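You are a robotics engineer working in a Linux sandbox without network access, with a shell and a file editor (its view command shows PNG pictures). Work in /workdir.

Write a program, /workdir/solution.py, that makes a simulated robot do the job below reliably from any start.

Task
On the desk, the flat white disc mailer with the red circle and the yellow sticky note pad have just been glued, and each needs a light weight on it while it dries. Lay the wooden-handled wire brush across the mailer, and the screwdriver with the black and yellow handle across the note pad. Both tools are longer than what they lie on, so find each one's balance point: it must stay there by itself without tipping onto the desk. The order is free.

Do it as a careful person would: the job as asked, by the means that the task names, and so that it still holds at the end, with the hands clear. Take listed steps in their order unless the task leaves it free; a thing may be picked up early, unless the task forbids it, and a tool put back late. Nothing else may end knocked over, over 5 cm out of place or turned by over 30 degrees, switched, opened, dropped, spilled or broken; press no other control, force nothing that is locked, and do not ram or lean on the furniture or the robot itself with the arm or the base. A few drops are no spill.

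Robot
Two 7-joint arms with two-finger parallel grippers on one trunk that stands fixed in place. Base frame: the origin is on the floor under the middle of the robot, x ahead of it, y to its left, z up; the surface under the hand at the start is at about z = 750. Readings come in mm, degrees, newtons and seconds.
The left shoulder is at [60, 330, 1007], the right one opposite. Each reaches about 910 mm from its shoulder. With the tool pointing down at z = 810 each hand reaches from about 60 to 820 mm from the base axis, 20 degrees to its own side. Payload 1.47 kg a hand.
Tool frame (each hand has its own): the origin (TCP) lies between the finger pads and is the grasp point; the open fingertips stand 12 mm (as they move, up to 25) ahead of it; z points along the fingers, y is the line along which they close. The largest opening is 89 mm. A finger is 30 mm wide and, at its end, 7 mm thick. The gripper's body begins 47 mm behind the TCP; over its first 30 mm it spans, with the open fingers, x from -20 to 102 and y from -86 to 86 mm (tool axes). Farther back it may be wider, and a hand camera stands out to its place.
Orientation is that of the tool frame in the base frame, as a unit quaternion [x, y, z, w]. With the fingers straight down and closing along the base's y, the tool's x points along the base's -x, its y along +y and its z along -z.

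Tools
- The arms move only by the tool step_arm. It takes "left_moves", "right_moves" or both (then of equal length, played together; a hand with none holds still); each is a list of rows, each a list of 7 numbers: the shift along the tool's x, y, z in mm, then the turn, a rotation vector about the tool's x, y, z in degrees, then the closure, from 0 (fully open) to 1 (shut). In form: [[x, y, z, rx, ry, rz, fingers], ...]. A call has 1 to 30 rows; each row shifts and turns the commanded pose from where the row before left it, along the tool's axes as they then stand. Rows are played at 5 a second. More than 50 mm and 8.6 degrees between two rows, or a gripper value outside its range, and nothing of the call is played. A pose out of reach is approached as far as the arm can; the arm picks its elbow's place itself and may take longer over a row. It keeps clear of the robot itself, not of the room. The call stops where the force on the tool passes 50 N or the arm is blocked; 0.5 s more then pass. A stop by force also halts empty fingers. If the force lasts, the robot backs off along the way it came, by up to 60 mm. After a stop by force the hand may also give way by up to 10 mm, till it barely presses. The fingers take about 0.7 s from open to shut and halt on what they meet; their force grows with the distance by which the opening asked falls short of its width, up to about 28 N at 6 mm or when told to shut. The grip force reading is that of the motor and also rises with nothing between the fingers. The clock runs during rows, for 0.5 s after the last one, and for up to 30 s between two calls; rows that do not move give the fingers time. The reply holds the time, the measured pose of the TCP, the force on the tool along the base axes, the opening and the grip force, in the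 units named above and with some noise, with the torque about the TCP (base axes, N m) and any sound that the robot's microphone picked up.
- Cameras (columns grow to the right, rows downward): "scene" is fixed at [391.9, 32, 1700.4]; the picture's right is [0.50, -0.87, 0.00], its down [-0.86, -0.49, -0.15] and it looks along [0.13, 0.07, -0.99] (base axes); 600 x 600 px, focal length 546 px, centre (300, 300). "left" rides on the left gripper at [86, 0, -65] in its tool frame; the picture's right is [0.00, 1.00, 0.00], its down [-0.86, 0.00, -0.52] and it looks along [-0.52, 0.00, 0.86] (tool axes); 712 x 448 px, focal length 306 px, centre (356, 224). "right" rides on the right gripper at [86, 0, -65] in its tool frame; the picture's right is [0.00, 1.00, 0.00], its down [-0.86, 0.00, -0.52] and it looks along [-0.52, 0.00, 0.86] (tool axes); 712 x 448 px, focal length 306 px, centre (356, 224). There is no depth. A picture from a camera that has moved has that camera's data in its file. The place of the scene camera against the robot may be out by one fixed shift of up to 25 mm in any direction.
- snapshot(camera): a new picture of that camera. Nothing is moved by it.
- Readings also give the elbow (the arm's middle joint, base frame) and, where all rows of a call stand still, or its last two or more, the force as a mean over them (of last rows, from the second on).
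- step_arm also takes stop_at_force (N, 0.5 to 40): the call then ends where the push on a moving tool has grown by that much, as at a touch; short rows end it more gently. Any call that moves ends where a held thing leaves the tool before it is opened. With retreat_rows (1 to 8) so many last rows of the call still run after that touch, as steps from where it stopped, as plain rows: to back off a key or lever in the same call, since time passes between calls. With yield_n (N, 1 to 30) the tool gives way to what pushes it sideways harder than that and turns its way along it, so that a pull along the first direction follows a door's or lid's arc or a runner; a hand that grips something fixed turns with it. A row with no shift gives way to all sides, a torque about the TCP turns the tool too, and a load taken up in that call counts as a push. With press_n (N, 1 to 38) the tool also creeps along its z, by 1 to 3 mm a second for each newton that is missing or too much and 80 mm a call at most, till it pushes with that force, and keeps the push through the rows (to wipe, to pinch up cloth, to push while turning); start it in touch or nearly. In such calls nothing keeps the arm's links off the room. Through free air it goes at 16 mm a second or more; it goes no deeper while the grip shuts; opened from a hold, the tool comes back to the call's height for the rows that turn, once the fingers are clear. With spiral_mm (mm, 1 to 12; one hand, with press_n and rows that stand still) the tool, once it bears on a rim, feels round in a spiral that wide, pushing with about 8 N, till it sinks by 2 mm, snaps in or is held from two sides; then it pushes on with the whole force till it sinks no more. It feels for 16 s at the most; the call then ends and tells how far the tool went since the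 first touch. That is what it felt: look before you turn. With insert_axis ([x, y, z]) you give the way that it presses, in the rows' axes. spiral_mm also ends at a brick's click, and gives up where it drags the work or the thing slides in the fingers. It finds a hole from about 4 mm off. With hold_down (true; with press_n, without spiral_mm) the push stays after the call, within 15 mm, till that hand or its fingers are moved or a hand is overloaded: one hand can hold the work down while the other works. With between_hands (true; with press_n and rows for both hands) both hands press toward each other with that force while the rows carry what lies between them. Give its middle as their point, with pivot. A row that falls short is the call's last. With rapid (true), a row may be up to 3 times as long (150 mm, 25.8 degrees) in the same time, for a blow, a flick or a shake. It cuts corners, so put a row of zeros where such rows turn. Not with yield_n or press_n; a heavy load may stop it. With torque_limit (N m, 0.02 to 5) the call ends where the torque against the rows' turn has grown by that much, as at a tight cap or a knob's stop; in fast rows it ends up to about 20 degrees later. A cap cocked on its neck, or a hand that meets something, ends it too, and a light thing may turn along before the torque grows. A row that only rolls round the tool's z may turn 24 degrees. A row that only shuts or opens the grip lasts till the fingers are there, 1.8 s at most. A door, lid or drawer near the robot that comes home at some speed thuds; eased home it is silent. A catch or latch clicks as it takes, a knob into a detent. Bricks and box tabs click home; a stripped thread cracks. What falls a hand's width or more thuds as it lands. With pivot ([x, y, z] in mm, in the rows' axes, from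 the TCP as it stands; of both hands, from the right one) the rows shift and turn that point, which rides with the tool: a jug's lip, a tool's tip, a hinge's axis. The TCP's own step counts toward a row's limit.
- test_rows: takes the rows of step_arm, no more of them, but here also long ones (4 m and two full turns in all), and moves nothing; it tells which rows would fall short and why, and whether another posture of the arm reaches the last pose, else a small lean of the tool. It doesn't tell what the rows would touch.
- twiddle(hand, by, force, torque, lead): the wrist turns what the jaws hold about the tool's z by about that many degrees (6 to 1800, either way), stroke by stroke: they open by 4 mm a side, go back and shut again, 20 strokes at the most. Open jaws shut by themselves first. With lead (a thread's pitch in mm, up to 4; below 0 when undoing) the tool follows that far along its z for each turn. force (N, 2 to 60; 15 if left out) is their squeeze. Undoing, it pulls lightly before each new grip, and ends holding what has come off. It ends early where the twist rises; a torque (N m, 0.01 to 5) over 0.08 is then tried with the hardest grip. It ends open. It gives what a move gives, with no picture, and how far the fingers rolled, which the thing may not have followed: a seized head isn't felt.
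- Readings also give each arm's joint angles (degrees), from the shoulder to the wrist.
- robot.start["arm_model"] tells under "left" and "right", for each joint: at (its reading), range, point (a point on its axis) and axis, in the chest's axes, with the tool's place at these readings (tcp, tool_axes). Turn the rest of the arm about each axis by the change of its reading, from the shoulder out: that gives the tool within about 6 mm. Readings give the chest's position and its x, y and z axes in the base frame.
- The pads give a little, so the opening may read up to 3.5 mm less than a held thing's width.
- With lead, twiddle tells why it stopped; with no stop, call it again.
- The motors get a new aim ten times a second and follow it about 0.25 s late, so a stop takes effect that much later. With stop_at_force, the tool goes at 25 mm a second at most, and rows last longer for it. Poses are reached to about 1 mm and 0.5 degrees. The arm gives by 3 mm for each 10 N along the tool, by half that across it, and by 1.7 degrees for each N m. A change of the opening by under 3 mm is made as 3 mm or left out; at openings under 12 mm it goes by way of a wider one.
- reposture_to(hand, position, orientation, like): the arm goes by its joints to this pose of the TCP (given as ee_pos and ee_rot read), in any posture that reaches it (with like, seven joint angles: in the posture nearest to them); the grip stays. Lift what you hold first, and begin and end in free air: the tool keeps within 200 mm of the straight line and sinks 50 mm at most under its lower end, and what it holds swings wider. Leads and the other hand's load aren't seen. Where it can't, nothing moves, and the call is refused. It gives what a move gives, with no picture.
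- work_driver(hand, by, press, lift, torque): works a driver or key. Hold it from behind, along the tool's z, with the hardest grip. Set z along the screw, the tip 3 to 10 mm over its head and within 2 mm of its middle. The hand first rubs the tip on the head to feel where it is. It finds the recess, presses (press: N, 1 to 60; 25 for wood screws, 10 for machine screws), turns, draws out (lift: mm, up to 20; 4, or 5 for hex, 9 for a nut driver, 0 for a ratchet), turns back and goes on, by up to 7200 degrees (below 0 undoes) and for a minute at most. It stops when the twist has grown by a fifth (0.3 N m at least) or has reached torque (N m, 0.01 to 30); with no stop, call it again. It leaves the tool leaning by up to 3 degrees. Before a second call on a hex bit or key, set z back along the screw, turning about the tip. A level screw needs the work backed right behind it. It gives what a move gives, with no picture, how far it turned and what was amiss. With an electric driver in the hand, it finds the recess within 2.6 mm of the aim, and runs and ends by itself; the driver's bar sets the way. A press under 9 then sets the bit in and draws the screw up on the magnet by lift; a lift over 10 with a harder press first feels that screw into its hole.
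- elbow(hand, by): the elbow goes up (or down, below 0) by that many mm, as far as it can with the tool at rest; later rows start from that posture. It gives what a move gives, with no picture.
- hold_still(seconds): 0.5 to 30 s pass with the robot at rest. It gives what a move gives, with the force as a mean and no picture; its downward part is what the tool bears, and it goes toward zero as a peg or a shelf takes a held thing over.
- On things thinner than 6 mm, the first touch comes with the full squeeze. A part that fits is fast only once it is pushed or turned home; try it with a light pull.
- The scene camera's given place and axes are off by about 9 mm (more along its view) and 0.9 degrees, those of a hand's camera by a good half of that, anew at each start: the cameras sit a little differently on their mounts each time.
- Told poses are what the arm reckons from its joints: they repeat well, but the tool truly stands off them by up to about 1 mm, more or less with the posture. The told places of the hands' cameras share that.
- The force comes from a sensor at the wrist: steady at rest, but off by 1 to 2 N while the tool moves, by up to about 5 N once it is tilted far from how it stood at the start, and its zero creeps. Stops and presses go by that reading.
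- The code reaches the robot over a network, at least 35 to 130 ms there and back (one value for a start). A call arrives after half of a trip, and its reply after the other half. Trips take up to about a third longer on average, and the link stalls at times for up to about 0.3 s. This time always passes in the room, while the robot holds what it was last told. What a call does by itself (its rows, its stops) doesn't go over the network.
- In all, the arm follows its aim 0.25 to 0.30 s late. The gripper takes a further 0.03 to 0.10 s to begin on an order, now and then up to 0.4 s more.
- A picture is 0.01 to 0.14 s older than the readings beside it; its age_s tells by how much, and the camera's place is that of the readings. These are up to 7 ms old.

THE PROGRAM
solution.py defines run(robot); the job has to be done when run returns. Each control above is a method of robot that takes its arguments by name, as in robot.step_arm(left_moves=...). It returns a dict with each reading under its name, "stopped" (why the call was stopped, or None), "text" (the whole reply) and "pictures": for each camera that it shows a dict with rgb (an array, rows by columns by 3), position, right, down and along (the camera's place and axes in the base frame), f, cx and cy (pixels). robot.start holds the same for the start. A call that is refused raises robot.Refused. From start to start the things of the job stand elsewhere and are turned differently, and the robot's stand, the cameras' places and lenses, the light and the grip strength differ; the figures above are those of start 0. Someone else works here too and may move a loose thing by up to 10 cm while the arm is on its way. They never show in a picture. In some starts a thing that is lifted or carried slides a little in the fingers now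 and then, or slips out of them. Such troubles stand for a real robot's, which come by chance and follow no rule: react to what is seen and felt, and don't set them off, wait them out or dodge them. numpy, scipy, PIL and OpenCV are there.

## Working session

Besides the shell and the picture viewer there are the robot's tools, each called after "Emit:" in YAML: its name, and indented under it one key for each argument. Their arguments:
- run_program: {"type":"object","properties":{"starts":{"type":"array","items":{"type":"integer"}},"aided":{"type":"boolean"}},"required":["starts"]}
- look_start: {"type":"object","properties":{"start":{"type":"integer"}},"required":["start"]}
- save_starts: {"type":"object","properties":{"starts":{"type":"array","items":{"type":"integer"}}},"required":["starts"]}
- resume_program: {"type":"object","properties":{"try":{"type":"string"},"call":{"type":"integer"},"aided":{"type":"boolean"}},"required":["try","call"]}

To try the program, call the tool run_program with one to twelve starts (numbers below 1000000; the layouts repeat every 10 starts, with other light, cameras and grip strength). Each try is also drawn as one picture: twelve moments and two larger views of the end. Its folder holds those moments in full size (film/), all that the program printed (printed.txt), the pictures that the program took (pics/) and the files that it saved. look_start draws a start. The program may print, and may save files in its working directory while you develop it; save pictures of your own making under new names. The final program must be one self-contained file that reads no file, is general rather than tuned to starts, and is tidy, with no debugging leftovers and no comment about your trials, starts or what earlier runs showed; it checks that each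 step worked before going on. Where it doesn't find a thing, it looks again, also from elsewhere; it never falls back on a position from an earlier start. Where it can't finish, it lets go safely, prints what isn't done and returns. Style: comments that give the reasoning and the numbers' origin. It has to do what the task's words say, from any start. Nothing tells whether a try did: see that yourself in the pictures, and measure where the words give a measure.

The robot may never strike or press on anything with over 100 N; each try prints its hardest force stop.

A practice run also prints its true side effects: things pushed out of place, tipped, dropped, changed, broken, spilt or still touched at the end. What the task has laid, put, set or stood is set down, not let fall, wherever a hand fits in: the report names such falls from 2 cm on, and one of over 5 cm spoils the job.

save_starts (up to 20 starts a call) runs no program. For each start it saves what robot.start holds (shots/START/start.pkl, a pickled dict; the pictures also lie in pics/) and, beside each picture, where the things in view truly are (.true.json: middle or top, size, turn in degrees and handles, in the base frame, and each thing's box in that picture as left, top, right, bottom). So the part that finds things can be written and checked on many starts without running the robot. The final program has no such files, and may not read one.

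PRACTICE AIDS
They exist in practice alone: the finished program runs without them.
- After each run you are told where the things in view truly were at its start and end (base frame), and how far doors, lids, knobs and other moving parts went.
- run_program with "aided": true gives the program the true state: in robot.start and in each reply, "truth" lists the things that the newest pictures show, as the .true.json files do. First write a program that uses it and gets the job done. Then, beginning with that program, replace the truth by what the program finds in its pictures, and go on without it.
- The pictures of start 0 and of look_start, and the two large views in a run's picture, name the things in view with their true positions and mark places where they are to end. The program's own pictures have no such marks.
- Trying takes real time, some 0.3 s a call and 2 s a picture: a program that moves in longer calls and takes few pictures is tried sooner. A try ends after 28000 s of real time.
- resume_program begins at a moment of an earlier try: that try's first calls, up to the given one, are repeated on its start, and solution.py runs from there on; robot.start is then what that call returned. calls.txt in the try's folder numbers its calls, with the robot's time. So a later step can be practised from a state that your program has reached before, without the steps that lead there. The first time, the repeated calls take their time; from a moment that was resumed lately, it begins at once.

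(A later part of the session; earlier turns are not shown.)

View /tmp/s.png

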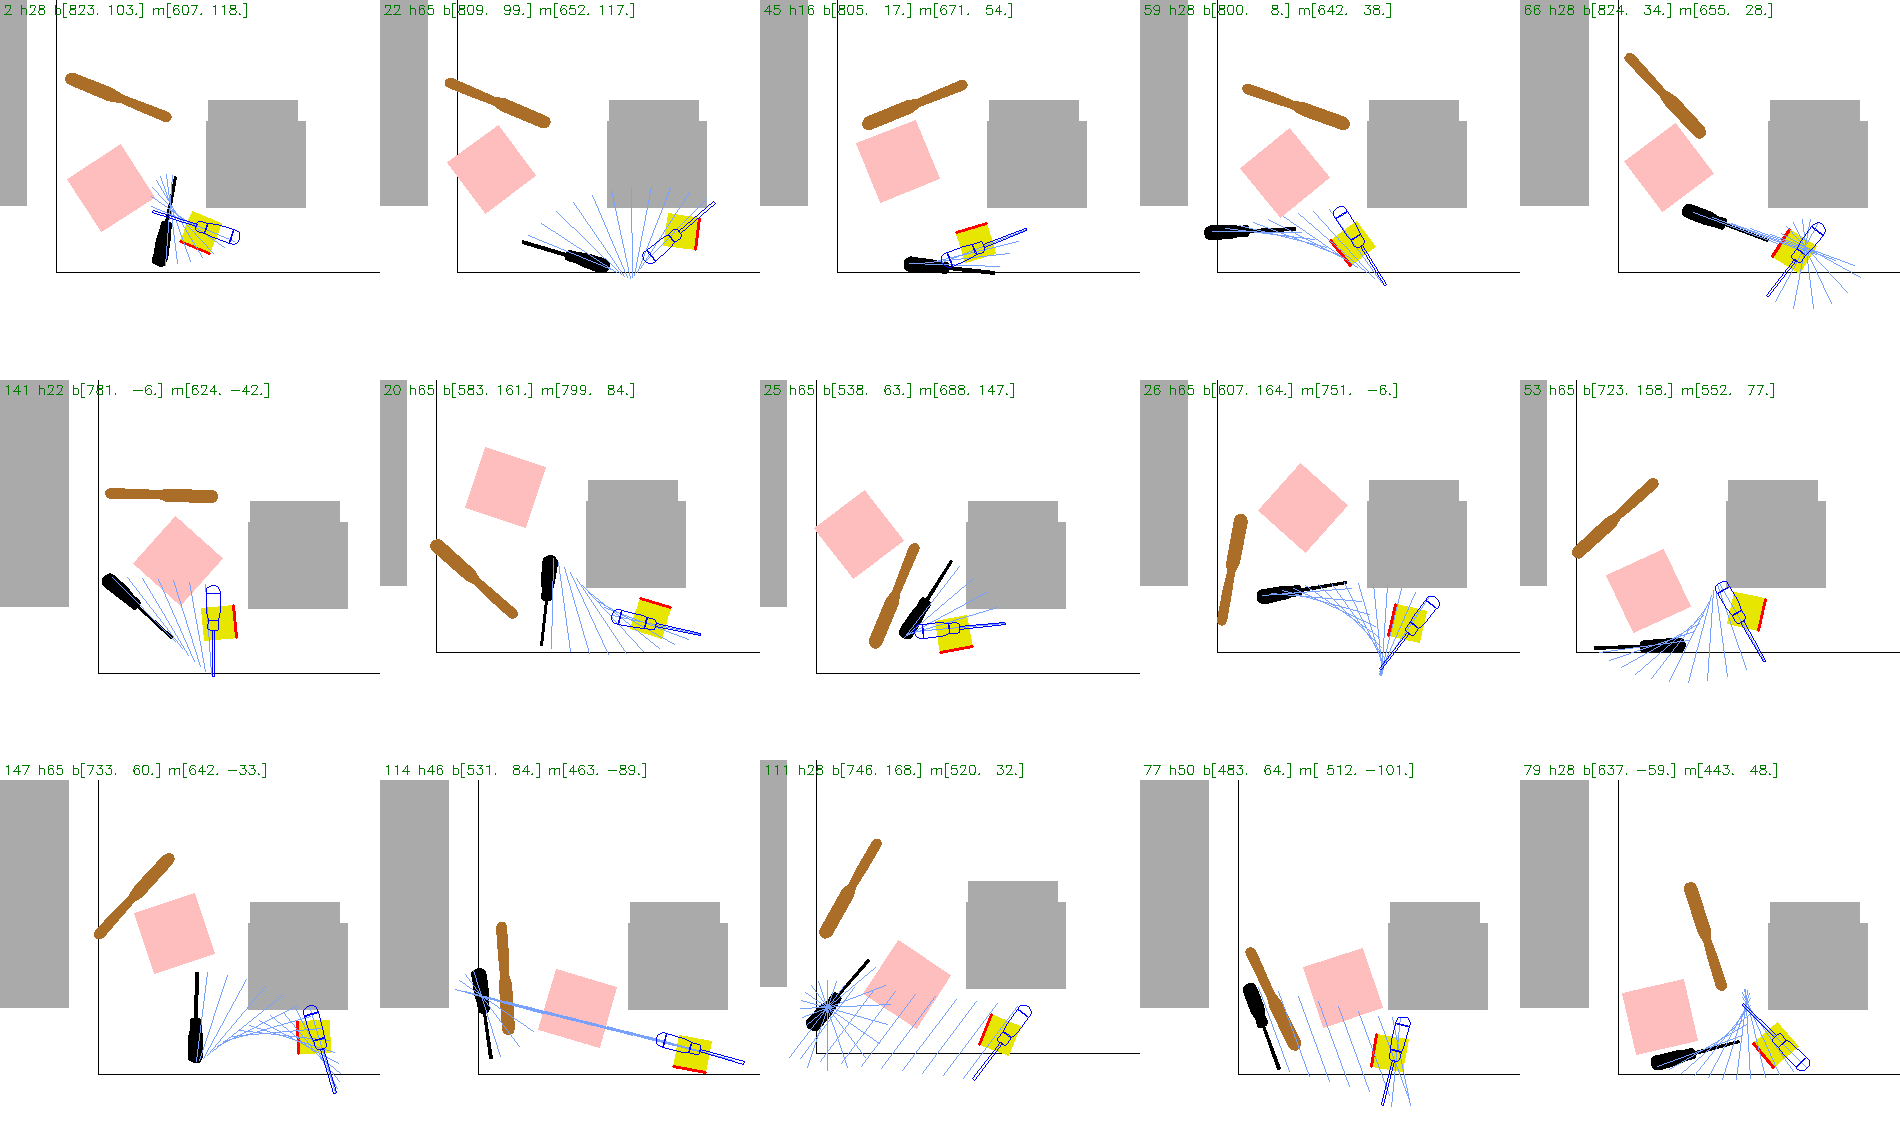

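```bash
cd /workdir; wc -l dev/main.py; sed -n 1,420p dev/main.py
```

```text
1090 dev/main.py
"""Lay the screwdriver across the sticky note pad and the wire brush across the disc mailer.

Each thing is a small 3-D model whose outline is fitted to the pictures: the scene camera tells
roughly where it is, a hand camera exactly. A tool is gripped near its balance point, carried
low, set down by touch with that point over its base, and looked at again once it is free.
Things may be moved or slip, so each is looked at just before the hand commits to it, and a job
that goes wrong begins anew from what is then seen.

Lengths are in mm, angles in degrees, forces in N; places are in the base frame unless noted.
"""
from collections import namedtuple
from dataclasses import dataclass, replace
from itertools import islice, product

import cv2
import numpy as np
from scipy.spatial import ConvexHull
from scipy.spatial.transform import Rotation

DESK = 750.0
WORK_AREA = ((240, -560), (960, 330))  # corners of the part of the desk that the hands reach
UP = np.array([0.0, 0.0, 1.0])
OPEN = 89.0  # the fingers' largest opening
SIDES = {"left": 1, "right": -1}


class Trouble(Exception):
    """A step did not work; the job has to be looked at anew."""


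def rot_z(degrees):
    c, s = np.cos(np.radians(degrees)), np.sin(np.radians(degrees))
    return np.array([[c, -s, 0], [s, c, 0], [0, 0, 1]])


def rot_y(degrees):
    c, s = np.cos(np.radians(degrees)), np.sin(np.radians(degrees))
    return np.array([[c, 0, s], [0, 1, 0], [-s, 0, c]])


def wrap(degrees):
    return (degrees + 180) % 360 - 180


def ramp(x, zero, one):
    return np.clip((x - zero) / (one - zero), 0, 1)


def grid(*reaches):
    """All combinations of nine even steps within each of the reaches."""
    steps = np.meshgrid(*[np.linspace(-reach, reach, 9) for reach in reaches])
    return np.stack(steps, -1).reshape(-1, len(reaches))


# ---------------------------------------------------------------------------------------------
# Models. Sizes are measured on the things. A model's origin is under its middle, z is up, and a
# tool's x runs from its handle to its working end.

# A convex piece. One without colour only takes up room; a higher layer is drawn over a lower.
Part = namedtuple("Part", "colour points layer", defaults=[0])


@dataclass(eq=False)
class Shape:
    name: str
    parts: list
    twins: tuple = (0,)        # turns about `middle` that only its exact outline tells apart
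    middle: tuple = (0, 0, 0)  # the middle of what shows well in a picture
    top: float = 0             # of a base: the height of the face that bears the tool
    balance: float = 0         # of a tool: the x at which it tips over an edge
    grips: tuple = ()          # of a tool: (x, width) of places with parallel sides


def box(xs, ys, zs):
    return np.array(list(product(xs, ys, zs)), float)


def circle(radius):
    angles = np.radians(np.arange(0, 360, 15))
    return radius * np.c_[np.cos(angles), np.sin(angles)]


def oval_bar(*profile):
    """A piece of the screwdriver from (x, half width) pairs; it is 31 high where 34 wide."""
    return np.array([(x, y, 15.5 + 0.91 * z) for x, radius in profile for y, z in circle(radius)])


def wooden_bar(*profile):
    """A piece of the brush from (x, half width) pairs: 14 thick and bevelled, on 20 mm bristles,
    with the handle rising by 6 more."""
    section = ((2, 20), (0, 22), (0, 31), (3, 34))
    return np.vstack([box([x], (bevel - half, half - bevel), [z + np.interp(x, (-137, -12, 9), (6, 2, 0))])
                      for x, half in profile for bevel, z in section])


def fallen(brush, roll, width):
    """The brush on its side or back, as it may lie after a slip; its handle is then that wide."""
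    turn = Rotation.from_euler("x", roll, degrees=True)
    rolled = [turn.apply(part.points - 29 * UP) for part in brush.parts]  # about the handle's axis
    parts = [Part(part.colour or "steel", points - np.vstack(rolled)[:, 2].min() * UP, 0 if part.colour else 1)
             for part, points in zip(brush.parts, rolled)]
    return replace(brush, parts=parts, grips=((-20, width), (-55, width)))


# The steel shaft outweighs most of the handle, so the screwdriver balances at its collar.
SCREWDRIVER = Shape("screwdriver", [
    Part("yellow", oval_bar((-108, 4), (-106.5, 9), (-104, 13), (-100, 16), (-95, 17), (-89, 17))),
    Part("black", oval_bar((-89, 17), (-48, 16), (-38, 14.5), (-26, 12.5))),
    Part("yellow", oval_bar((-26, 12.5), (-9, 13), (-4, 11.5), (-2, 7))),
    Part(None, oval_bar((-2, 3), (107, 3)))],
    twins=(0, 180), middle=(-55, 0, 0), balance=-12, grips=((-42, 33),))

# The brush stands on its bristles, and their steel draws its balance point into the head.
BRUSH = Shape("wire brush", [
    Part("wood", wooden_bar((-137, 4), (-133, 9.5), (-126, 12), (-60, 11), (-12, 9.5))),
    Part("wood", wooden_bar((-12, 9.5), (9, 14.5), (18, 15), (116, 15), (125, 11.5), (130, 5))),
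    Part(None, box((10, 120), (-11, 11), (0, 20)), -1)],
    twins=(0, 180), balance=35, grips=((35, 30), (-25, 21), (-55, 21), (-85, 22)))
FALLEN_BRUSHES = [fallen(BRUSH, 85, 14), fallen(BRUSH, -85, 14), fallen(BRUSH, 180, 21)]

MAILER = Shape("disc mailer", [
    Part("white", box((-75, 75), (-75, 75), (0, 12))),
    Part("white", box((-75, 75), (-75, 75), [12]), 1),
    Part("red", np.array([(26 + x, y, 12) for x, y in circle(31)]), 2)], top=12)

# The pad's top sheet, as (y, z): stuck down along +y, and curled up stiffly toward -y.
SHEET = ((38, 6), (-2, 6), (-13, 7.3), (-25, 11.3), (-36, 18))
PAD = Shape("note pad", [Part("paper", box((-38, 38), (-38, 38), (0, 6)))] + [
    Part("paper", np.array([(x, y, z) for x in (-38, 38) for y, z in strip], float), 1)
    for strip in zip(SHEET, SHEET[1:])], twins=(0, 90, 180, 270), top=6)

# The mixer is wired in place, so its red stripe locates all that stays put: its body with the
# knobs, its plugs, the top of the high desk on the left, and this desk's front and left edges.
MIXER = Shape("mixer", [
    Part("red", box((-7, 7), (-114, 114), [45]), 1),
    Part(None, box((-144, 61), (-118, 118), (0, 55))),
    Part(None, box((15, 110), (-100, 112), (0, 140))),
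    Part(None, box((-140, 400), (547, 900), (170, 205)))], middle=(-90, 0, 0))
DESK_FRONT, DESK_LEFT = -300, 475

BASES = {SCREWDRIVER: PAD, BRUSH: MAILER}


@dataclass(eq=False)
class Thing:
    """A shape at a place, and how well (0 to 1) a picture bears that out."""
    shape: Shape
    position: np.ndarray
    yaw: float
    score: float = 0.0

    @classmethod
    def pinned(cls, shape, local, place, yaw):
        """The shape with its own point `local` at `place`."""
        return cls(shape, place - rot_z(yaw) @ local, yaw)

    def at(self, local):
        return self.position + np.asarray(local, float) @ rot_z(self.yaw).T

    def local(self, place):
        return (place - self.position) @ rot_z(self.yaw)

    def balance_point(self):
        return self.at((self.shape.balance, 0, 0))

    def parts(self):
        return [part._replace(points=self.at(part.points)) for part in self.shape.parts]


def finger_parts(position, rotation, opening):
    """Both fingers: 30 x 7 mm plates with round corners, and the links behind them."""
    tip = np.interp(opening, (0, 33, 67, OPEN), (24, 23, 18, 12))  # they swing forward to shut
    parts = []
    for side in (-1, 1):
        def span(near, far):
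            return side * (opening / 2 + np.array([near, far]))
        plate = np.vstack([box((-x, x), span(0, 7), [tip - z])
                           for x, z in ((11, 0), (13.8, 1.2), (15, 4), (15, 44))])
        rib = box((-10, 10), span(5, 14), (tip - 12, tip - 60))
        link = box((-14, 14), span(0, 45), (tip - 38, tip - 70))
        parts += [Part(colour, position + points @ rotation.T)
                  for colour, points in (("black", plate), (None, rib), (None, link))]
    return parts


# ---------------------------------------------------------------------------------------------
# Seeing

# Ranges of log(red / green), of log(green / blue) and of green. The ratios don't depend on the
# light's strength, and the ranges leave room for a camera's colour cast.
COLOURS = {
    "paper": ((-0.08, 0.11), (0.30, 0.75), (45, 255)),
    "white": ((-0.06, 0.16), (-0.05, 0.19), (80, 255)),
    "red": ((0.45, 2.0), (-0.12, 0.12), (5, 255)),
    "yellow": ((0.05, 0.32), (0.54, 1.5), (35, 255)),
    "black": ((-0.03, 0.18), (0.0, 0.20), (10, 130)),
    "steel": ((-0.03, 0.25), (0.0, 0.20), (10, 255)),
    "wood": ((0.20, 0.37), (0.26, 0.48), (60, 255))}

# Scores: a thing in plain view reaches 0.3 to 0.7, grain and glare on the desk stay near 0.1.
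FOUND, PLAIN = 0.22, 0.38


def grown(mask, radius):
    return cv2.dilate(mask, cv2.getStructuringElement(cv2.MORPH_ELLIPSE, (2 * radius + 1,) * 2))


def sample(image, pixels):
    return cv2.remap(image, np.float32(pixels), None, cv2.INTER_LINEAR)


class View:
    """A picture with its camera. `clear` is 1 where nothing known stands in the way."""

    def __init__(self, picture, shift=0.0):
        self.position = np.asarray(picture["position"], float) + shift
        self.axes = np.array([picture[key] for key in ("right", "down", "along")], float)
        self.f = picture["f"]
        self.centre = np.array([picture["cx"], picture["cy"]]) - 0.5
        self.rgb = cv2.GaussianBlur(np.float32(picture["rgb"]), (0, 0), 0.8)
        # Edges are judged against the brightness around them, so that they count in shade too.
        self.light = cv2.blur(cv2.dilate(self.rgb.max(2), np.ones((11, 11))), (5, 5))
        self.clear = np.ones(self.rgb.shape[:2], np.float32)
        self.likenesses = {}

    def project(self, points):
        local = (points - self.position) @ self.axes.T
        return self.centre + self.f * local[..., :2] / np.maximum(local[..., 2:], 5)

    def scale(self, point):
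        """Pixels per mm at that point."""
        return self.f / np.linalg.norm(point - self.position)

    def hull(self, points):
        pixels = np.float32(self.project(points))
        order = cv2.convexHull(pixels, returnPoints=False)[:, 0]
        return points[order], pixels[order]

    def mask(self, parts):
        mask = np.zeros(self.clear.shape, np.uint8)
        for part in parts:
            cv2.fillConvexPoly(mask, np.int32(np.round(self.hull(part.points)[1])), 1)
        return mask

    def hide(self, parts):
        self.clear[grown(self.mask(parts), 4) > 0] = 0

    def likeness(self, colour):
        """For each pixel, how well (0 to 1) it matches the colour."""
        if colour not in self.likenesses:
            (a0, a1), (b0, b1), (g0, g1) = COLOURS[colour]
            logs, green = np.log(self.rgb + 10), self.rgb[..., 1]
            a, b = logs[..., 0] - logs[..., 1], logs[..., 1] - logs[..., 2]
            paling = 0.15 * ramp(green, 190, 245)  # overexposure pales every colour
            a0, b0 = a0 - paling, b0 - paling
            if colour == "paper":  # it may turn plain white, but is then less red than the floor
                b0 = b0 + paling * np.interp(a, (0.02, 0.06), (-1, 1))
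            self.likenesses[colour] = np.float32(
                ramp(a, a0 - 0.08, a0) * ramp(a, a1 + 0.08, a1)
                * ramp(b, b0 - 0.1, b0) * ramp(b, b1 + 0.1, b1)
                * ramp(green, 0.6 * g0, g0) * ramp(green, 1.3 * g1, g1))
            if colour == "steel":  # wires are speckled, unlike the other grey things
                smooth = cv2.GaussianBlur(logs[..., 1], (0, 0), 1.5)
                speckle = cv2.GaussianBlur(np.abs(logs[..., 1] - smooth), (0, 0), 2)
                self.likenesses[colour] *= ramp(speckle, 0, 0.05)
        return self.likenesses[colour]

    def contrast(self, pixels, offsets):
        """The change of colour across each pixel, as a share of the brightness there."""
        step = sample(self.rgb, pixels + offsets) - sample(self.rgb, pixels - offsets)
        return np.abs(step).mean(-1) / (sample(self.light, pixels) + 25)


def outline(view, parts, spacing=3.0):
    """Points on the parts' visible outline, with their outward normals in the picture."""
    hulls = [view.hull(part.points) for part in parts]
    points, normals, colours = [], [], []
    for part, (corners, pixels) in zip(parts, hulls):
        if part.colour in (None, "steel"):  # bristles have no sharp edge
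            continue
        # A neighbour hides the outline, except for the seam on top where the colour changes.
        covers = [(hull[1], other.points[:, 2].mean() + 4 if other.colour not in (None, part.colour) else np.inf)
                  for other, hull in zip(parts, hulls) if other is not part and other.layer >= part.layer]
        sides, drawn = np.roll(corners, -1, 0) - corners, np.roll(pixels, -1, 0) - pixels
        lengths = np.linalg.norm(sides, axis=1)
        ends = np.cumsum(lengths)
        along = np.arange(spacing / 2, ends[-1], spacing)
        k = np.searchsorted(ends, along)
        spots = corners[k] + sides[k] * (1 - (ends[k] - along) / lengths[k])[:, None]
        outward = drawn[k, ::-1] * (1, -1) / (np.linalg.norm(drawn[k], axis=1)[:, None] + 1e-9)
        for spot, normal, beside in zip(spots, outward, view.project(spots) + outward):
            if all(spot[2] > seam or cv2.pointPolygonTest(cover, beside.tolist(), False) < 0
                   for cover, seam in covers):
                points.append(spot)
                normals.append(normal)
                colours.append(part.colour)
    return np.array(points), np.array(normals), np.array(colours)


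def edge_evidence(view, pixels, normals, colours, span):
    """For rows of outline pixels: how much each lies on an edge that runs its way and has its
    colour inside, and whether it can be seen at all."""
    across = span * normals
    along = across[:, ::-1] * (1, -1)
    strength = np.maximum(view.contrast(pixels, across) - view.contrast(pixels, along) / 2, 0)
    strength /= strength + 0.15  # saturates, so that a few harsh edges can't outvote the rest
    inner, outer = pixels - across - normals, pixels + across + normals
    for colour in set(colours):
        own, likeness = colours == colour, view.likeness(colour)
        strength[:, own] *= ((0.4 + 0.6 * sample(likeness, inner[:, own]))
                             * (1 - 0.3 * sample(likeness, outer[:, own])))
    seen = sample(view.clear, inner) * sample(view.clear, outer) > 0.99
    return strength * seen, seen


def agreement(view, thing):
    """How well the thing's outline and colours agree with the picture, from 0 to 1."""
    parts = thing.parts()
    points, normals, colours = outline(view, parts)
    span = max(1.5, view.scale(thing.position))
    strength, seen = edge_evidence(view, view.project(points[None]), normals, colours, span)
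    edges = strength.sum() / max(seen.sum(), 0.55 * seen.size)  # a mere glimpse proves little
    shares, covered = [], view.clear == 0
    doubt = 30 * view.scale(thing.position) ** 2  # a colour counts once 30 square mm of it show
    for colour in dict.fromkeys(part.colour for part in reversed(parts) if part.colour):
        area = (view.mask([part for part in parts if part.colour == colour]) > 0) & ~covered
        covered |= area
        shares.append(view.likeness(colour)[area].sum() / (area.sum() + doubt))
    return float(edges * np.mean(shares))


def refine(view, thing):
    """Shift and turn the thing, in ever finer steps, till its outline lies on the picture's edges."""
    radius = max(np.abs(part.points).max() for part in thing.shape.parts if part.colour)
    for reach in (6, 2.5, 0.8):
        steps = grid(reach, reach, np.degrees(reach / radius))
        turns = Rotation.from_euler("z", steps[:, 2:], degrees=True).as_matrix()
        places = thing.position + steps * (1, 1, 0)
        points, normals, colours = outline(view, thing.parts())
        moved = (points - thing.position) @ turns.transpose(0, 2, 1) + places[:, None]
        span = max(1.2, 0.3 * reach * view.scale(thing.position))
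        strength, seen = edge_evidence(view, view.project(moved), normals, colours, span)
        # Hidden points count as middling, and of equal fits the nearest wins.
        best = np.argmax(np.where(seen, strength, 0.25).mean(1) - 1e-4 * np.abs(steps).sum(1))
        thing = Thing(thing.shape, places[best], wrap(thing.yaw + steps[best, 2]))
    return replace(thing, score=agreement(view, thing))


def rough_matches(view, shape, area, floor, cell=3.0):
    """The places in the area where the shape's colours, seen from above, match, the best first."""
    parts = [part for part in shape.parts if part.colour]
    corners = np.vstack([part.points for part in parts])
    half = int(np.linalg.norm(corners[:, :2], axis=1).max() / cell) + 6
    xs, ys = (np.arange(low - half * cell, high + half * cell, cell) for low, high in zip(*area))
    heights = np.full((len(ys), len(xs)), floor + corners[:, 2].mean())
    pixels = view.project(np.stack([*np.meshgrid(xs, ys), heights], -1))
    colours = list(dict.fromkeys(part.colour for part in parts))
    # What can't be seen is 0, between a match (0.6) and a mismatch (-0.4).
    plans = [sample((view.likeness(colour) - 0.4) * view.clear, pixels) for colour in colours]
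    yaws = np.arange(0.0, 90 if shape is PAD else 360, 6)
    scores = np.zeros((len(yaws), len(ys), len(xs)), np.float32)
    for score, yaw in zip(scores, yaws):
        labels = np.zeros((2 * half + 1,) * 2, np.uint8)
        for part in parts:
            cells = np.int32(np.round((part.points @ rot_z(yaw).T)[:, :2] / cell + half))
            cv2.fillConvexPoly(labels, cv2.convexHull(cells), colours.index(part.colour) + 1)
        for label, (colour, plan) in enumerate(zip(colours, plans), 1):
            inside = np.float32(labels == label)
            around = grown(inside, 4) - inside
            kernel = inside / inside.sum() - around / around.sum()
            weight = 0.4 if colour == "black" else 1  # black says little on a dark desk
            score += weight * cv2.filter2D(plan, -1, kernel, borderType=cv2.BORDER_CONSTANT)
    scores = scores[:, half:-half, half:-half]
    best = scores.max(0)
    for _ in range(12):
        row, column = np.unravel_index(best.argmax(), best.shape)
        place = np.array([xs[column + half], ys[row + half], floor])
        yield Thing(shape, place, yaws[scores[:, row, column].argmax()])
        cv2.circle(best, (int(column), int(row)), int(40 / cell), -9, -1)


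def twins(thing):
    middle = thing.shape.middle
    return [Thing.pinned(thing.shape, middle, thing.at(middle), thing.yaw + turn)
            for turn in thing.shape.twins]


def turned_like(thing, earlier):
    return min(twins(thing), key=lambda twin: abs(wrap(twin.yaw - earlier.yaw)))


def same_place(thing, earlier):
    """Whether two sightings differ by no more than twice a hand camera's error."""
    return np.linalg.norm(thing.position - earlier.position) < 8 and abs(wrap(thing.yaw - earlier.yaw)) < 5


def find(view, shape, hint=None, plausible=bool):
    """The best fit of the shape, or None. With a hint, only the desk around that is searched:
    100 mm that it may have been moved, and 40 for the cameras' errors."""
    area = (hint.position[:2] - 140, hint.position[:2] + 140) if hint else WORK_AREA
    floor = hint.position[2] if hint else DESK

    def guesses(model, count):
        return list(islice(filter(plausible, rough_matches(view, model, area, floor)), count))

    def best_fit(roughs):
        if shape is PAD:  # most views don't show which side is curled: that stays as it is known
            roughs = [turned_like(rough, hint or rough) for rough in roughs]
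        else:
            roughs = [twin for rough in roughs for twin in twins(rough)]
        fits = [refine(view, rough) for rough in roughs]
        return max((fit for fit in fits if fit.score > FOUND), key=lambda fit: fit.score, default=None)

    best = best_fit(guesses(shape, 3) + ([hint] if hint else []))
    if shape is BRUSH and not (best and best.score > PLAIN):
        best = best_fit([guess for model in FALLEN_BRUSHES for guess in guesses(model, 2)]
                        + ([best] if best else []))
    if shape is MIXER and best:
        best.yaw = wrap(2 * best.yaw) / 2  # the stripe looks the same both ways; the knobs face us
    return best
```

```bash
cd /workdir; sed -n 420,800p dev/main.py
```

```text
    return best


class SlideWatch:
    """A held tool stands still in the hand camera's pictures, unless it slides in the fingers.
    `drop` is how far it has sunk between them, `sag` how far its lowest point has."""

    def __init__(self, view, tool, grip_x):
        """Note its edges as they show in the view, and where each possible slide would take them."""
        points, normals, colours = outline(view, tool.parts(), 1.5)
        # Each point goes to the best edge within 8 pixels, so that the model's errors drop out.
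        nudges = np.arange(-8, 8.5, 0.5)[:, None, None]
        strength, _ = edge_evidence(view, view.project(points) + nudges * normals, normals, colours, 1.5)
        nudge, plain = nudges[strength.argmax(0), 0] * normals, strength.max(0) >= 0.3 * strength.max()
        drops, slopes = np.array(list(product(range(-4, 30), np.arange(-0.3, 0.31, 0.015)))).T

        def slid(spots):
            sinking = drops[:, None] + np.outer(slopes, tool.local(spots)[:, 0] - grip_x)
            return spots - sinking[..., None] * UP

        self.edges = (view.project(slid(points)) + nudge)[:, plain], normals[plain], colours[plain]
        lowest = slid(np.vstack([part.points for part in tool.parts()]))[..., 2].min(1)
        self.slides = np.c_[drops, tool.position[2] - lowest]
        self.drop = self.sag = 0.0

    def update(self, view):
        strength, _ = edge_evidence(view, *self.edges, 1.5)
        self.drop, self.sag = self.slides[strength.mean(1).argmax()]


# ---------------------------------------------------------------------------------------------
# Planning

class Pose(namedtuple("Pose", "position turn lean")):
    """A hand that points down. `turn` is the direction of its camera's side; `lean` tips the
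    fingers toward that side, about the line along which they close."""

    def rotation(self):
        return rot_z(self.turn) @ rot_y(-self.lean) @ np.diag([1, -1, -1])

    def shifted(self, shift):
        return self._replace(position=self.position + shift)

    def at_height(self, z):
        return self.shifted((z - self.position[2]) * UP)


class Grasp(namedtuple("Grasp", "hand x width flip lean height")):
    """A hold across a tool at its `x`, with the TCP `height` over its underside; `flip` is 180
    with the camera on the handle's side."""

    def pose(self, tool):
        return Pose(tool.at((self.x, 0, self.height)), tool.yaw + self.flip, self.lean)


class Obstacle:
    """A part as an upright prism."""

    def __init__(self, part):
        self.sides = ConvexHull(part.points[:, :2]).equations
        self.bottom, self.top = part.points[:, 2].min(), part.points[:, 2].max()

    def gap(self, points):
        """The least distance of the points from it, seen from above; below 0 inside it."""
        return (points[:, :2] @ self.sides[:, :2].T + self.sides[:, 2]).max(1).min(initial=np.inf)


def obstacles_of(things):
    return [Obstacle(part) for thing in things for part in thing.parts()]


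# The fingertips stand 23 mm ahead of the TCP, so at this height they clear the desk by 6. Held
# that deep and carried low, a brush that slips down stays upright between the fingers.
GRIP_HEIGHT = 29
HEADROOM = 10  # between a carried tool and what it passes over
BERTH = 22     # between a carried tool and what it passes by: room for the opened fingers
HOVER = 50     # over a grasp: the fingertips clear the tool, and the camera sees all around it
SLACK = 16     # the open fingers' room round a tool: 8 mm a side, three times a hand camera's error


def shoulder(hand):
    return np.array([60, 330 * SIDES[hand], 1007.0])


def heading(hand, position):
    x, y, _ = position - shoulder(hand)
    return np.degrees(np.arctan2(y, x))


def twist(hand, pose):
    """About what the last joint reads: 0 with the camera away from the shoulder, ends at 175."""
    return wrap(pose.turn - heading(hand, pose.position))


def spare_reach(hand, pose):
    """How far the arm is from full stretch. By the arm's model the wrist joint lies 247 mm behind
    the TCP and 76 toward the shoulder, and at most 649 from the shoulder."""
    axis = pose.rotation()[:, 2]
    flange = pose.position - 247 * axis - shoulder(hand)
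    outward = flange - (flange @ axis) * axis
    return 649 - np.linalg.norm(flange - 76 * outward / np.linalg.norm(outward))


def within_reach(hand, pose):
    """A pose to look from, drawn toward the shoulder as far as need be."""
    inward = -rot_z(heading(hand, pose.position))[:, 0]
    while spare_reach(hand, pose) < 20:
        pose = pose.shifted(10 * inward)
    return pose


def footprint(shape):
    """Points round a tool, about 15 mm apart."""
    points = []
    for part in shape.parts:
        hull = cv2.approxPolyDP(cv2.convexHull(np.float32(part.points[:, :2])), 1.0, True)[:, 0]
        for a, b in zip(hull, np.roll(hull, -1, 0)):
            points.extend(np.linspace(a, b, int(np.linalg.norm(b - a) / 15) + 1, endpoint=False))
    return np.c_[points, np.zeros(len(points))]


def slant_on_pad(tool, pad):
    """By how much the screwdriver's tip is turned toward the curl, from lying alongside it."""
    return np.degrees(np.arcsin(np.sin(np.radians(pad.yaw - tool.yaw))))


def is_over(tool, base):
    return np.abs(base.local(tool.balance_point())[:2]).max() < base.shape.parts[0].points.max()


def lies_well(tool, base):
    """Whether the tool's balance point is well inside the base's flat face, clear of any curl:
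    the places of places_on(), with some 8 mm and 8 degrees to spare."""
    x, y, _ = base.local(tool.balance_point())
    if base.shape is PAD:
        ahead = x if abs(wrap(tool.yaw - base.yaw)) < 90 else -x
        return -16 < ahead < 28 and 0 < y < 28 and -23 < slant_on_pad(tool, base) < 50
    return max(abs(x), abs(y)) < 40


def places_on(base, shape):
    """Ways to lay the tool across its base, each with a cost."""
    if base.shape is MAILER:
        for yaw in range(0, 360, 10):
            yield Thing.pinned(shape, (shape.balance, 0, 0), base.at(MAILER.top * UP), yaw), 0
        return
    # On the curl the handle would roll or tip onto the desk, so it goes alongside, down the
    # middle of the flat strip (y from -14 to 38). The thin shaft can be turned farther toward the
    # curl than the thick butt. Only the handle bears, and it ends 10 mm past the balance point,
    # so that point goes 6 mm past the pad's middle; up to 14 more either way still leave it 18
    # from the edge.
    for slant, end, slide in product((-15, -5, 5, 15, 25, 35, 42), (1, -1), (0, -7, 7, -14, 14)):
        yaw = base.yaw + 90 - end * (90 + slant)
        spot = base.at((slide, 13 + abs(slant) / 14, PAD.top))
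        cost = ((slant - 10) / 7) ** 2 + (slide / 3) ** 2
        yield Thing.pinned(shape, (shape.balance - 6, 0, 0), spot, yaw), cost


def route(tool, goal, grip_x, obstacles):
    """A carried tool's lowest way to the goal, and its underside's height on it. It turns all
    along, or on one spot. Each leg is a list of stops between which no part moves over 25 mm."""
    pivot, rim = (grip_x, 0, 0), footprint(tool.shape)
    start, way, turn = tool.at(pivot), goal.at(pivot) - tool.at(pivot), wrap(goal.yaw - tool.yaw)
    travels = np.linalg.norm(way), np.radians(abs(turn)) * np.abs(rim - pivot).max()
    ends = np.vstack([tool.at(rim), goal.at(rim)])
    # The berth is narrower for a thing that the tool begins or ends close to.
    berths = {obstacle: np.clip(obstacle.gap(ends) - 4, 0, BERTH)
              for obstacle in obstacles if obstacle.bottom < DESK + 100}

    def through(*corners):
        """The corners are pairs of the share of the way gone and the share of the turn made."""
        legs = [[Thing.pinned(tool.shape, pivot, start + gone * way, tool.yaw + turned * turn)
                 for gone, turned in np.linspace(a, b, int(np.subtract(b, a) @ travels / 25) + 2)[1:]]
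                for a, b in zip(corners, corners[1:]) if a != b]
        swept = np.vstack([ends] + [stop.at(rim) for leg in legs for stop in leg])
        tops = [obstacle.top for obstacle, berth in berths.items() if obstacle.gap(swept) < berth]
        return legs, max(tops, default=DESK) + HEADROOM

    routes = [through((0, 0), (1, 1))]
    if routes[0][1] > DESK + 30:  # over more than the bases
        routes += [through((0, 0), (spot, 0), (spot, 1), (1, 1)) for spot in np.linspace(0, 1, 5)]
    return min(routes, key=lambda option: option[1])


def rests(tool, base, others):
    """Where the tool can be laid, each with a cost: on its base or, as a last resort, on the desk
    on the way there, where another grasp or the other hand can take it over."""
    way = (base.position - tool.balance_point()) * (1, 1, 0)
    foot = np.array([*tool.position[:2], DESK])
    places = list(places_on(base, tool.shape))
    places += [(Thing(tool.shape, foot + share * way, tool.yaw), 600 - 200 * share)
               for share in (0, 0.15, 0.3, 0.45, 0.6)]
    rim, around, under = footprint(tool.shape), obstacles_of(others), obstacles_of([base])
    for place, cost in places:
        shunned = around if place.position[2] > DESK else around + under
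        room = min((obstacle.gap(place.at(rim)) for obstacle in shunned), default=np.inf)
        cost += 0.5 * np.clip(18 - room, 0, 60) ** 2  # touching costs 160, 12 mm overlap 450
        _, height = route(tool, place, tool.shape.grips[0][0], around + under)
        yield place, cost + 0.5 * (height - DESK) + 0.08 * abs(wrap(place.yaw - tool.yaw))


def crowding(pose, opening, obstacles):
    """By how many mm the hand comes closer than 3 to the things that stand as high as it."""
    half = opening / 2
    sections = (((-15, 0, 15), half + 7, 23), ((-10, 10), half + 14, 11), ((-14, 14), half + 30, -20),  # fingers
                ((-20, 40, 102), half + 45, -47), ((-50, 50), 50, -150))  # body with camera, wrist
    hand = np.vstack([box(xs, (-y, y), [z]) for xs, y, z in sections]) @ pose.rotation().T + pose.position
    return sum(max(0, 3 - obstacle.gap(hand[hand[:, 2] < obstacle.top])) for obstacle in obstacles)


def strain(grasp, tool, obstacles=()):
    """What it costs the arm to hold the tool there and to hover over it; infinite if it can't."""
    pose = grasp.pose(tool)
    spare = spare_reach(grasp.hand, pose.shifted(HOVER * UP))
    wrist = abs(twist(grasp.hand, pose))
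    if spare < 8 or wrist > 145:
        return np.inf
    return max(0, 25 - spare) + 0.3 * max(0, wrist - 90) + 3 * crowding(pose, grasp.width + SLACK, obstacles)


def all_grasps(tool):
    """A lean lengthens the reach; beyond 24 degrees the wrist would come down to the high desk."""
    return [Grasp(hand, x, width, flip, lean, GRIP_HEIGHT) for hand, (x, width), flip, lean
            in product(SIDES, tool.shape.grips, (0, 180), (0, 8, 16, 24))]


def choose(tool, base, others):
    """The cheapest pair of a grasp and a place to lay the tool."""
    obstacles = obstacles_of(others + [base])
    options = sorted(rests(tool, base, others), key=lambda option: option[1])
    best, least = None, np.inf
    for grasp in all_grasps(tool):
        # Held away from its balance point, a tool pries at the fingers.
        lever = abs(grasp.x - tool.shape.balance)
        picking = strain(grasp, tool, obstacles) + 0.04 * grasp.lean ** 2 + 0.3 * lever
        start = grasp.pose(tool)
        for place, laying in options:
            if picking + laying >= least:
                break
            end = grasp.pose(place)
            swing = heading(grasp.hand, end.position) - heading(grasp.hand, start.position)
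            if abs(twist(grasp.hand, end) - twist(grasp.hand, start) + swing) > 180:
                continue  # the wrist would have to turn the tool the long way round
            cost = picking + laying + strain(grasp, place, obstacles)
            if cost < least:
                best, least = (grasp, place), cost
    if best is None:
        raise Trouble(f"the {tool.shape.name} is out of reach")
    return best


# ---------------------------------------------------------------------------------------------
# Moving

# A touch: well above the 1 to 2 N by which the force reading is off while the hand moves.
TOUCH = 4.0
CLEAR_HEIGHT = DESK + 220  # from here up, the fingers are above the high desk and the mixer's leads
PAUSE = [[0] * 6] * 2      # two still rows, in which the arm or the fingers catch up


class Arm:
    """One arm with its fingers and its camera."""

    def __init__(self, robot, hand):
        self.robot, self.hand, self.readings = robot, hand, robot.start
        self.opening = OPEN
        self.mount_error = np.zeros(3)
        self.parked = False
        side = SIDES[hand]
        # Parked, the arm is out of the scene camera's view of the desk and its own camera faces
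        # the floor. It comes in through `gate`, well above and beside the high desk on the left
        # (top at z = 955). The joint angles are those of the postures with the elbow on top.
        self.home = Pose(np.array([280.0, 450 * side, 1080]), -60 * side, 0), (-29, -43, 0, 134, 0, 89, -89)
        self.gate = Pose(np.array([470.0, 100 * side, 1030]), -29 * side, 0), (29, 0, 0, 108, 0, 72, 0)

    def read(self, name):
        return self.readings[f"{self.hand}_{name}"]

    def frame(self):
        return np.array(self.read("ee_pos"), float), Rotation.from_quat(self.read("ee_rot")).as_matrix()

    def pose(self):
        """The measured pose, its turn counted the way the last joint is wound."""
        position, rotation = self.frame()
        x, y, z = rotation[:, 0]
        wound = heading(self.hand, position) + SIDES[self.hand] * self.read("joint angles")[6]
        return Pose(position, wound + wrap(np.degrees(np.arctan2(y, x)) - wound), np.degrees(np.arcsin(z)))

    def holds(self):
        if self.readings.get("stopped"):  # fingers that have just lost a thing are still closing
            self.play(PAUSE)
        return self.opening == 0 and self.read("grip_width") > 2

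    def play(self, steps, **limits):
        """Play rows of any number at the present opening; tell why they stopped, if they did."""
        rows = [[*map(float, step), 1 - self.opening / OPEN] for step in steps]
        for first in range(0, len(rows), 30):
            self.readings = self.robot.step_arm(**{f"{self.hand}_moves": rows[first:first + 30]}, **limits)
            if self.readings["stopped"]:
                return self.readings["stopped"]
        return None

    def steps_to(self, goal, pace):
        """A straight way at `pace` mm a row."""
        start, rotation = self.pose(), self.frame()[1]
        way = goal.position - start.position
        turn = heading(self.hand, goal.position) + twist(self.hand, goal) - start.turn
        lean = goal.lean - start.lean
        count = int(max(np.linalg.norm(way) / pace, np.hypot(turn, lean) / min(7, 2 + pace / 6))) + 1
        steps = []
        for share in np.arange(1, count + 1) / count:
            after = Pose(None, start.turn + share * turn, start.lean + share * lean).rotation()
            spin = Rotation.from_matrix(rotation.T @ after).as_rotvec(degrees=True)
            steps.append([*(way / count) @ rotation, *spin])
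            rotation = after
        return steps + PAUSE

    def move(self, goal, pace=35):
        if self.parked:
            self.reposture(*self.gate)
            self.parked = False
        stopped = self.play(self.steps_to(goal, pace))
        if stopped or np.linalg.norm(self.pose().position - goal.position) > 6:
            raise Trouble(f"the {self.hand} hand did not arrive ({stopped or 'out of reach'})")

    def lower(self, goal, pace, force=TOUCH):
        """Go down until a touch or the goal; tell how far above the goal that left the hand."""
        self.play(self.steps_to(goal, pace), stop_at_force=force)
        return self.pose().position[2] - goal.position[2]

    def grip(self, opening):
        self.opening = opening
        self.play(PAUSE)

    def reposture(self, pose, joints):
        orientation = Rotation.from_matrix(pose.rotation()).as_quat()
        try:
            self.readings = self.robot.reposture_to(hand=self.hand, position=pose.position.tolist(),
                                                    orientation=orientation.tolist(), like=list(joints))
        except self.robot.Refused:  # any posture will do, then
            self.play(self.steps_to(pose, 35))
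        if self.readings["stopped"]:
            raise Trouble(f"the {self.hand} arm was stopped ({self.readings['stopped']})")

    def rise(self, height=CLEAR_HEIGHT):
        """Go straight up to that height, or as nearly straight as the reach allows. The fingers
        open with the next move."""
        pose = self.pose()
        if pose.position[2] < height - 5:
            self.play(self.steps_to(within_reach(self.hand, pose.at_height(height)), 25))
        self.opening = OPEN

    def park(self):
        if not self.parked:
            self.rise()
            self.play(self.steps_to(self.gate[0], 35))
            self.reposture(*self.home)
            self.parked = True

    def prepare(self):
        """Park from the start pose, and find where the camera really sits."""
        self.rise(self.home[0].position[2])
        self.reposture(*self.home)
        self.parked = True
        self.measure_mount()

    def set_down(self, height):
        """Lower the held tool, which should bear with the TCP at that height, till it does, and
        let go. At 1.2 mm a row the stop's delay adds no more than about 5 N."""
        # A tool that has slid askew touches early. 10 N then turn it level between the fingers.
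        for force in (TOUCH, 10):
            if self.holds() and self.pose().position[2] > height + 4:
                self.lower(self.pose().at_height(height - 4), pace=1.2, force=force)
        # Wider than 4 mm a side, the fingers would meet the pad's curl.
        self.grip(min(OPEN, self.read("grip_width") + 8))
        self.play(self.steps_to(self.pose().shifted(HOVER * UP), 8))

    def get_free(self):
        """After trouble: set down whatever is still held, where it is."""
        if self.holds():
            self.set_down(DESK + GRIP_HEIGHT)
```

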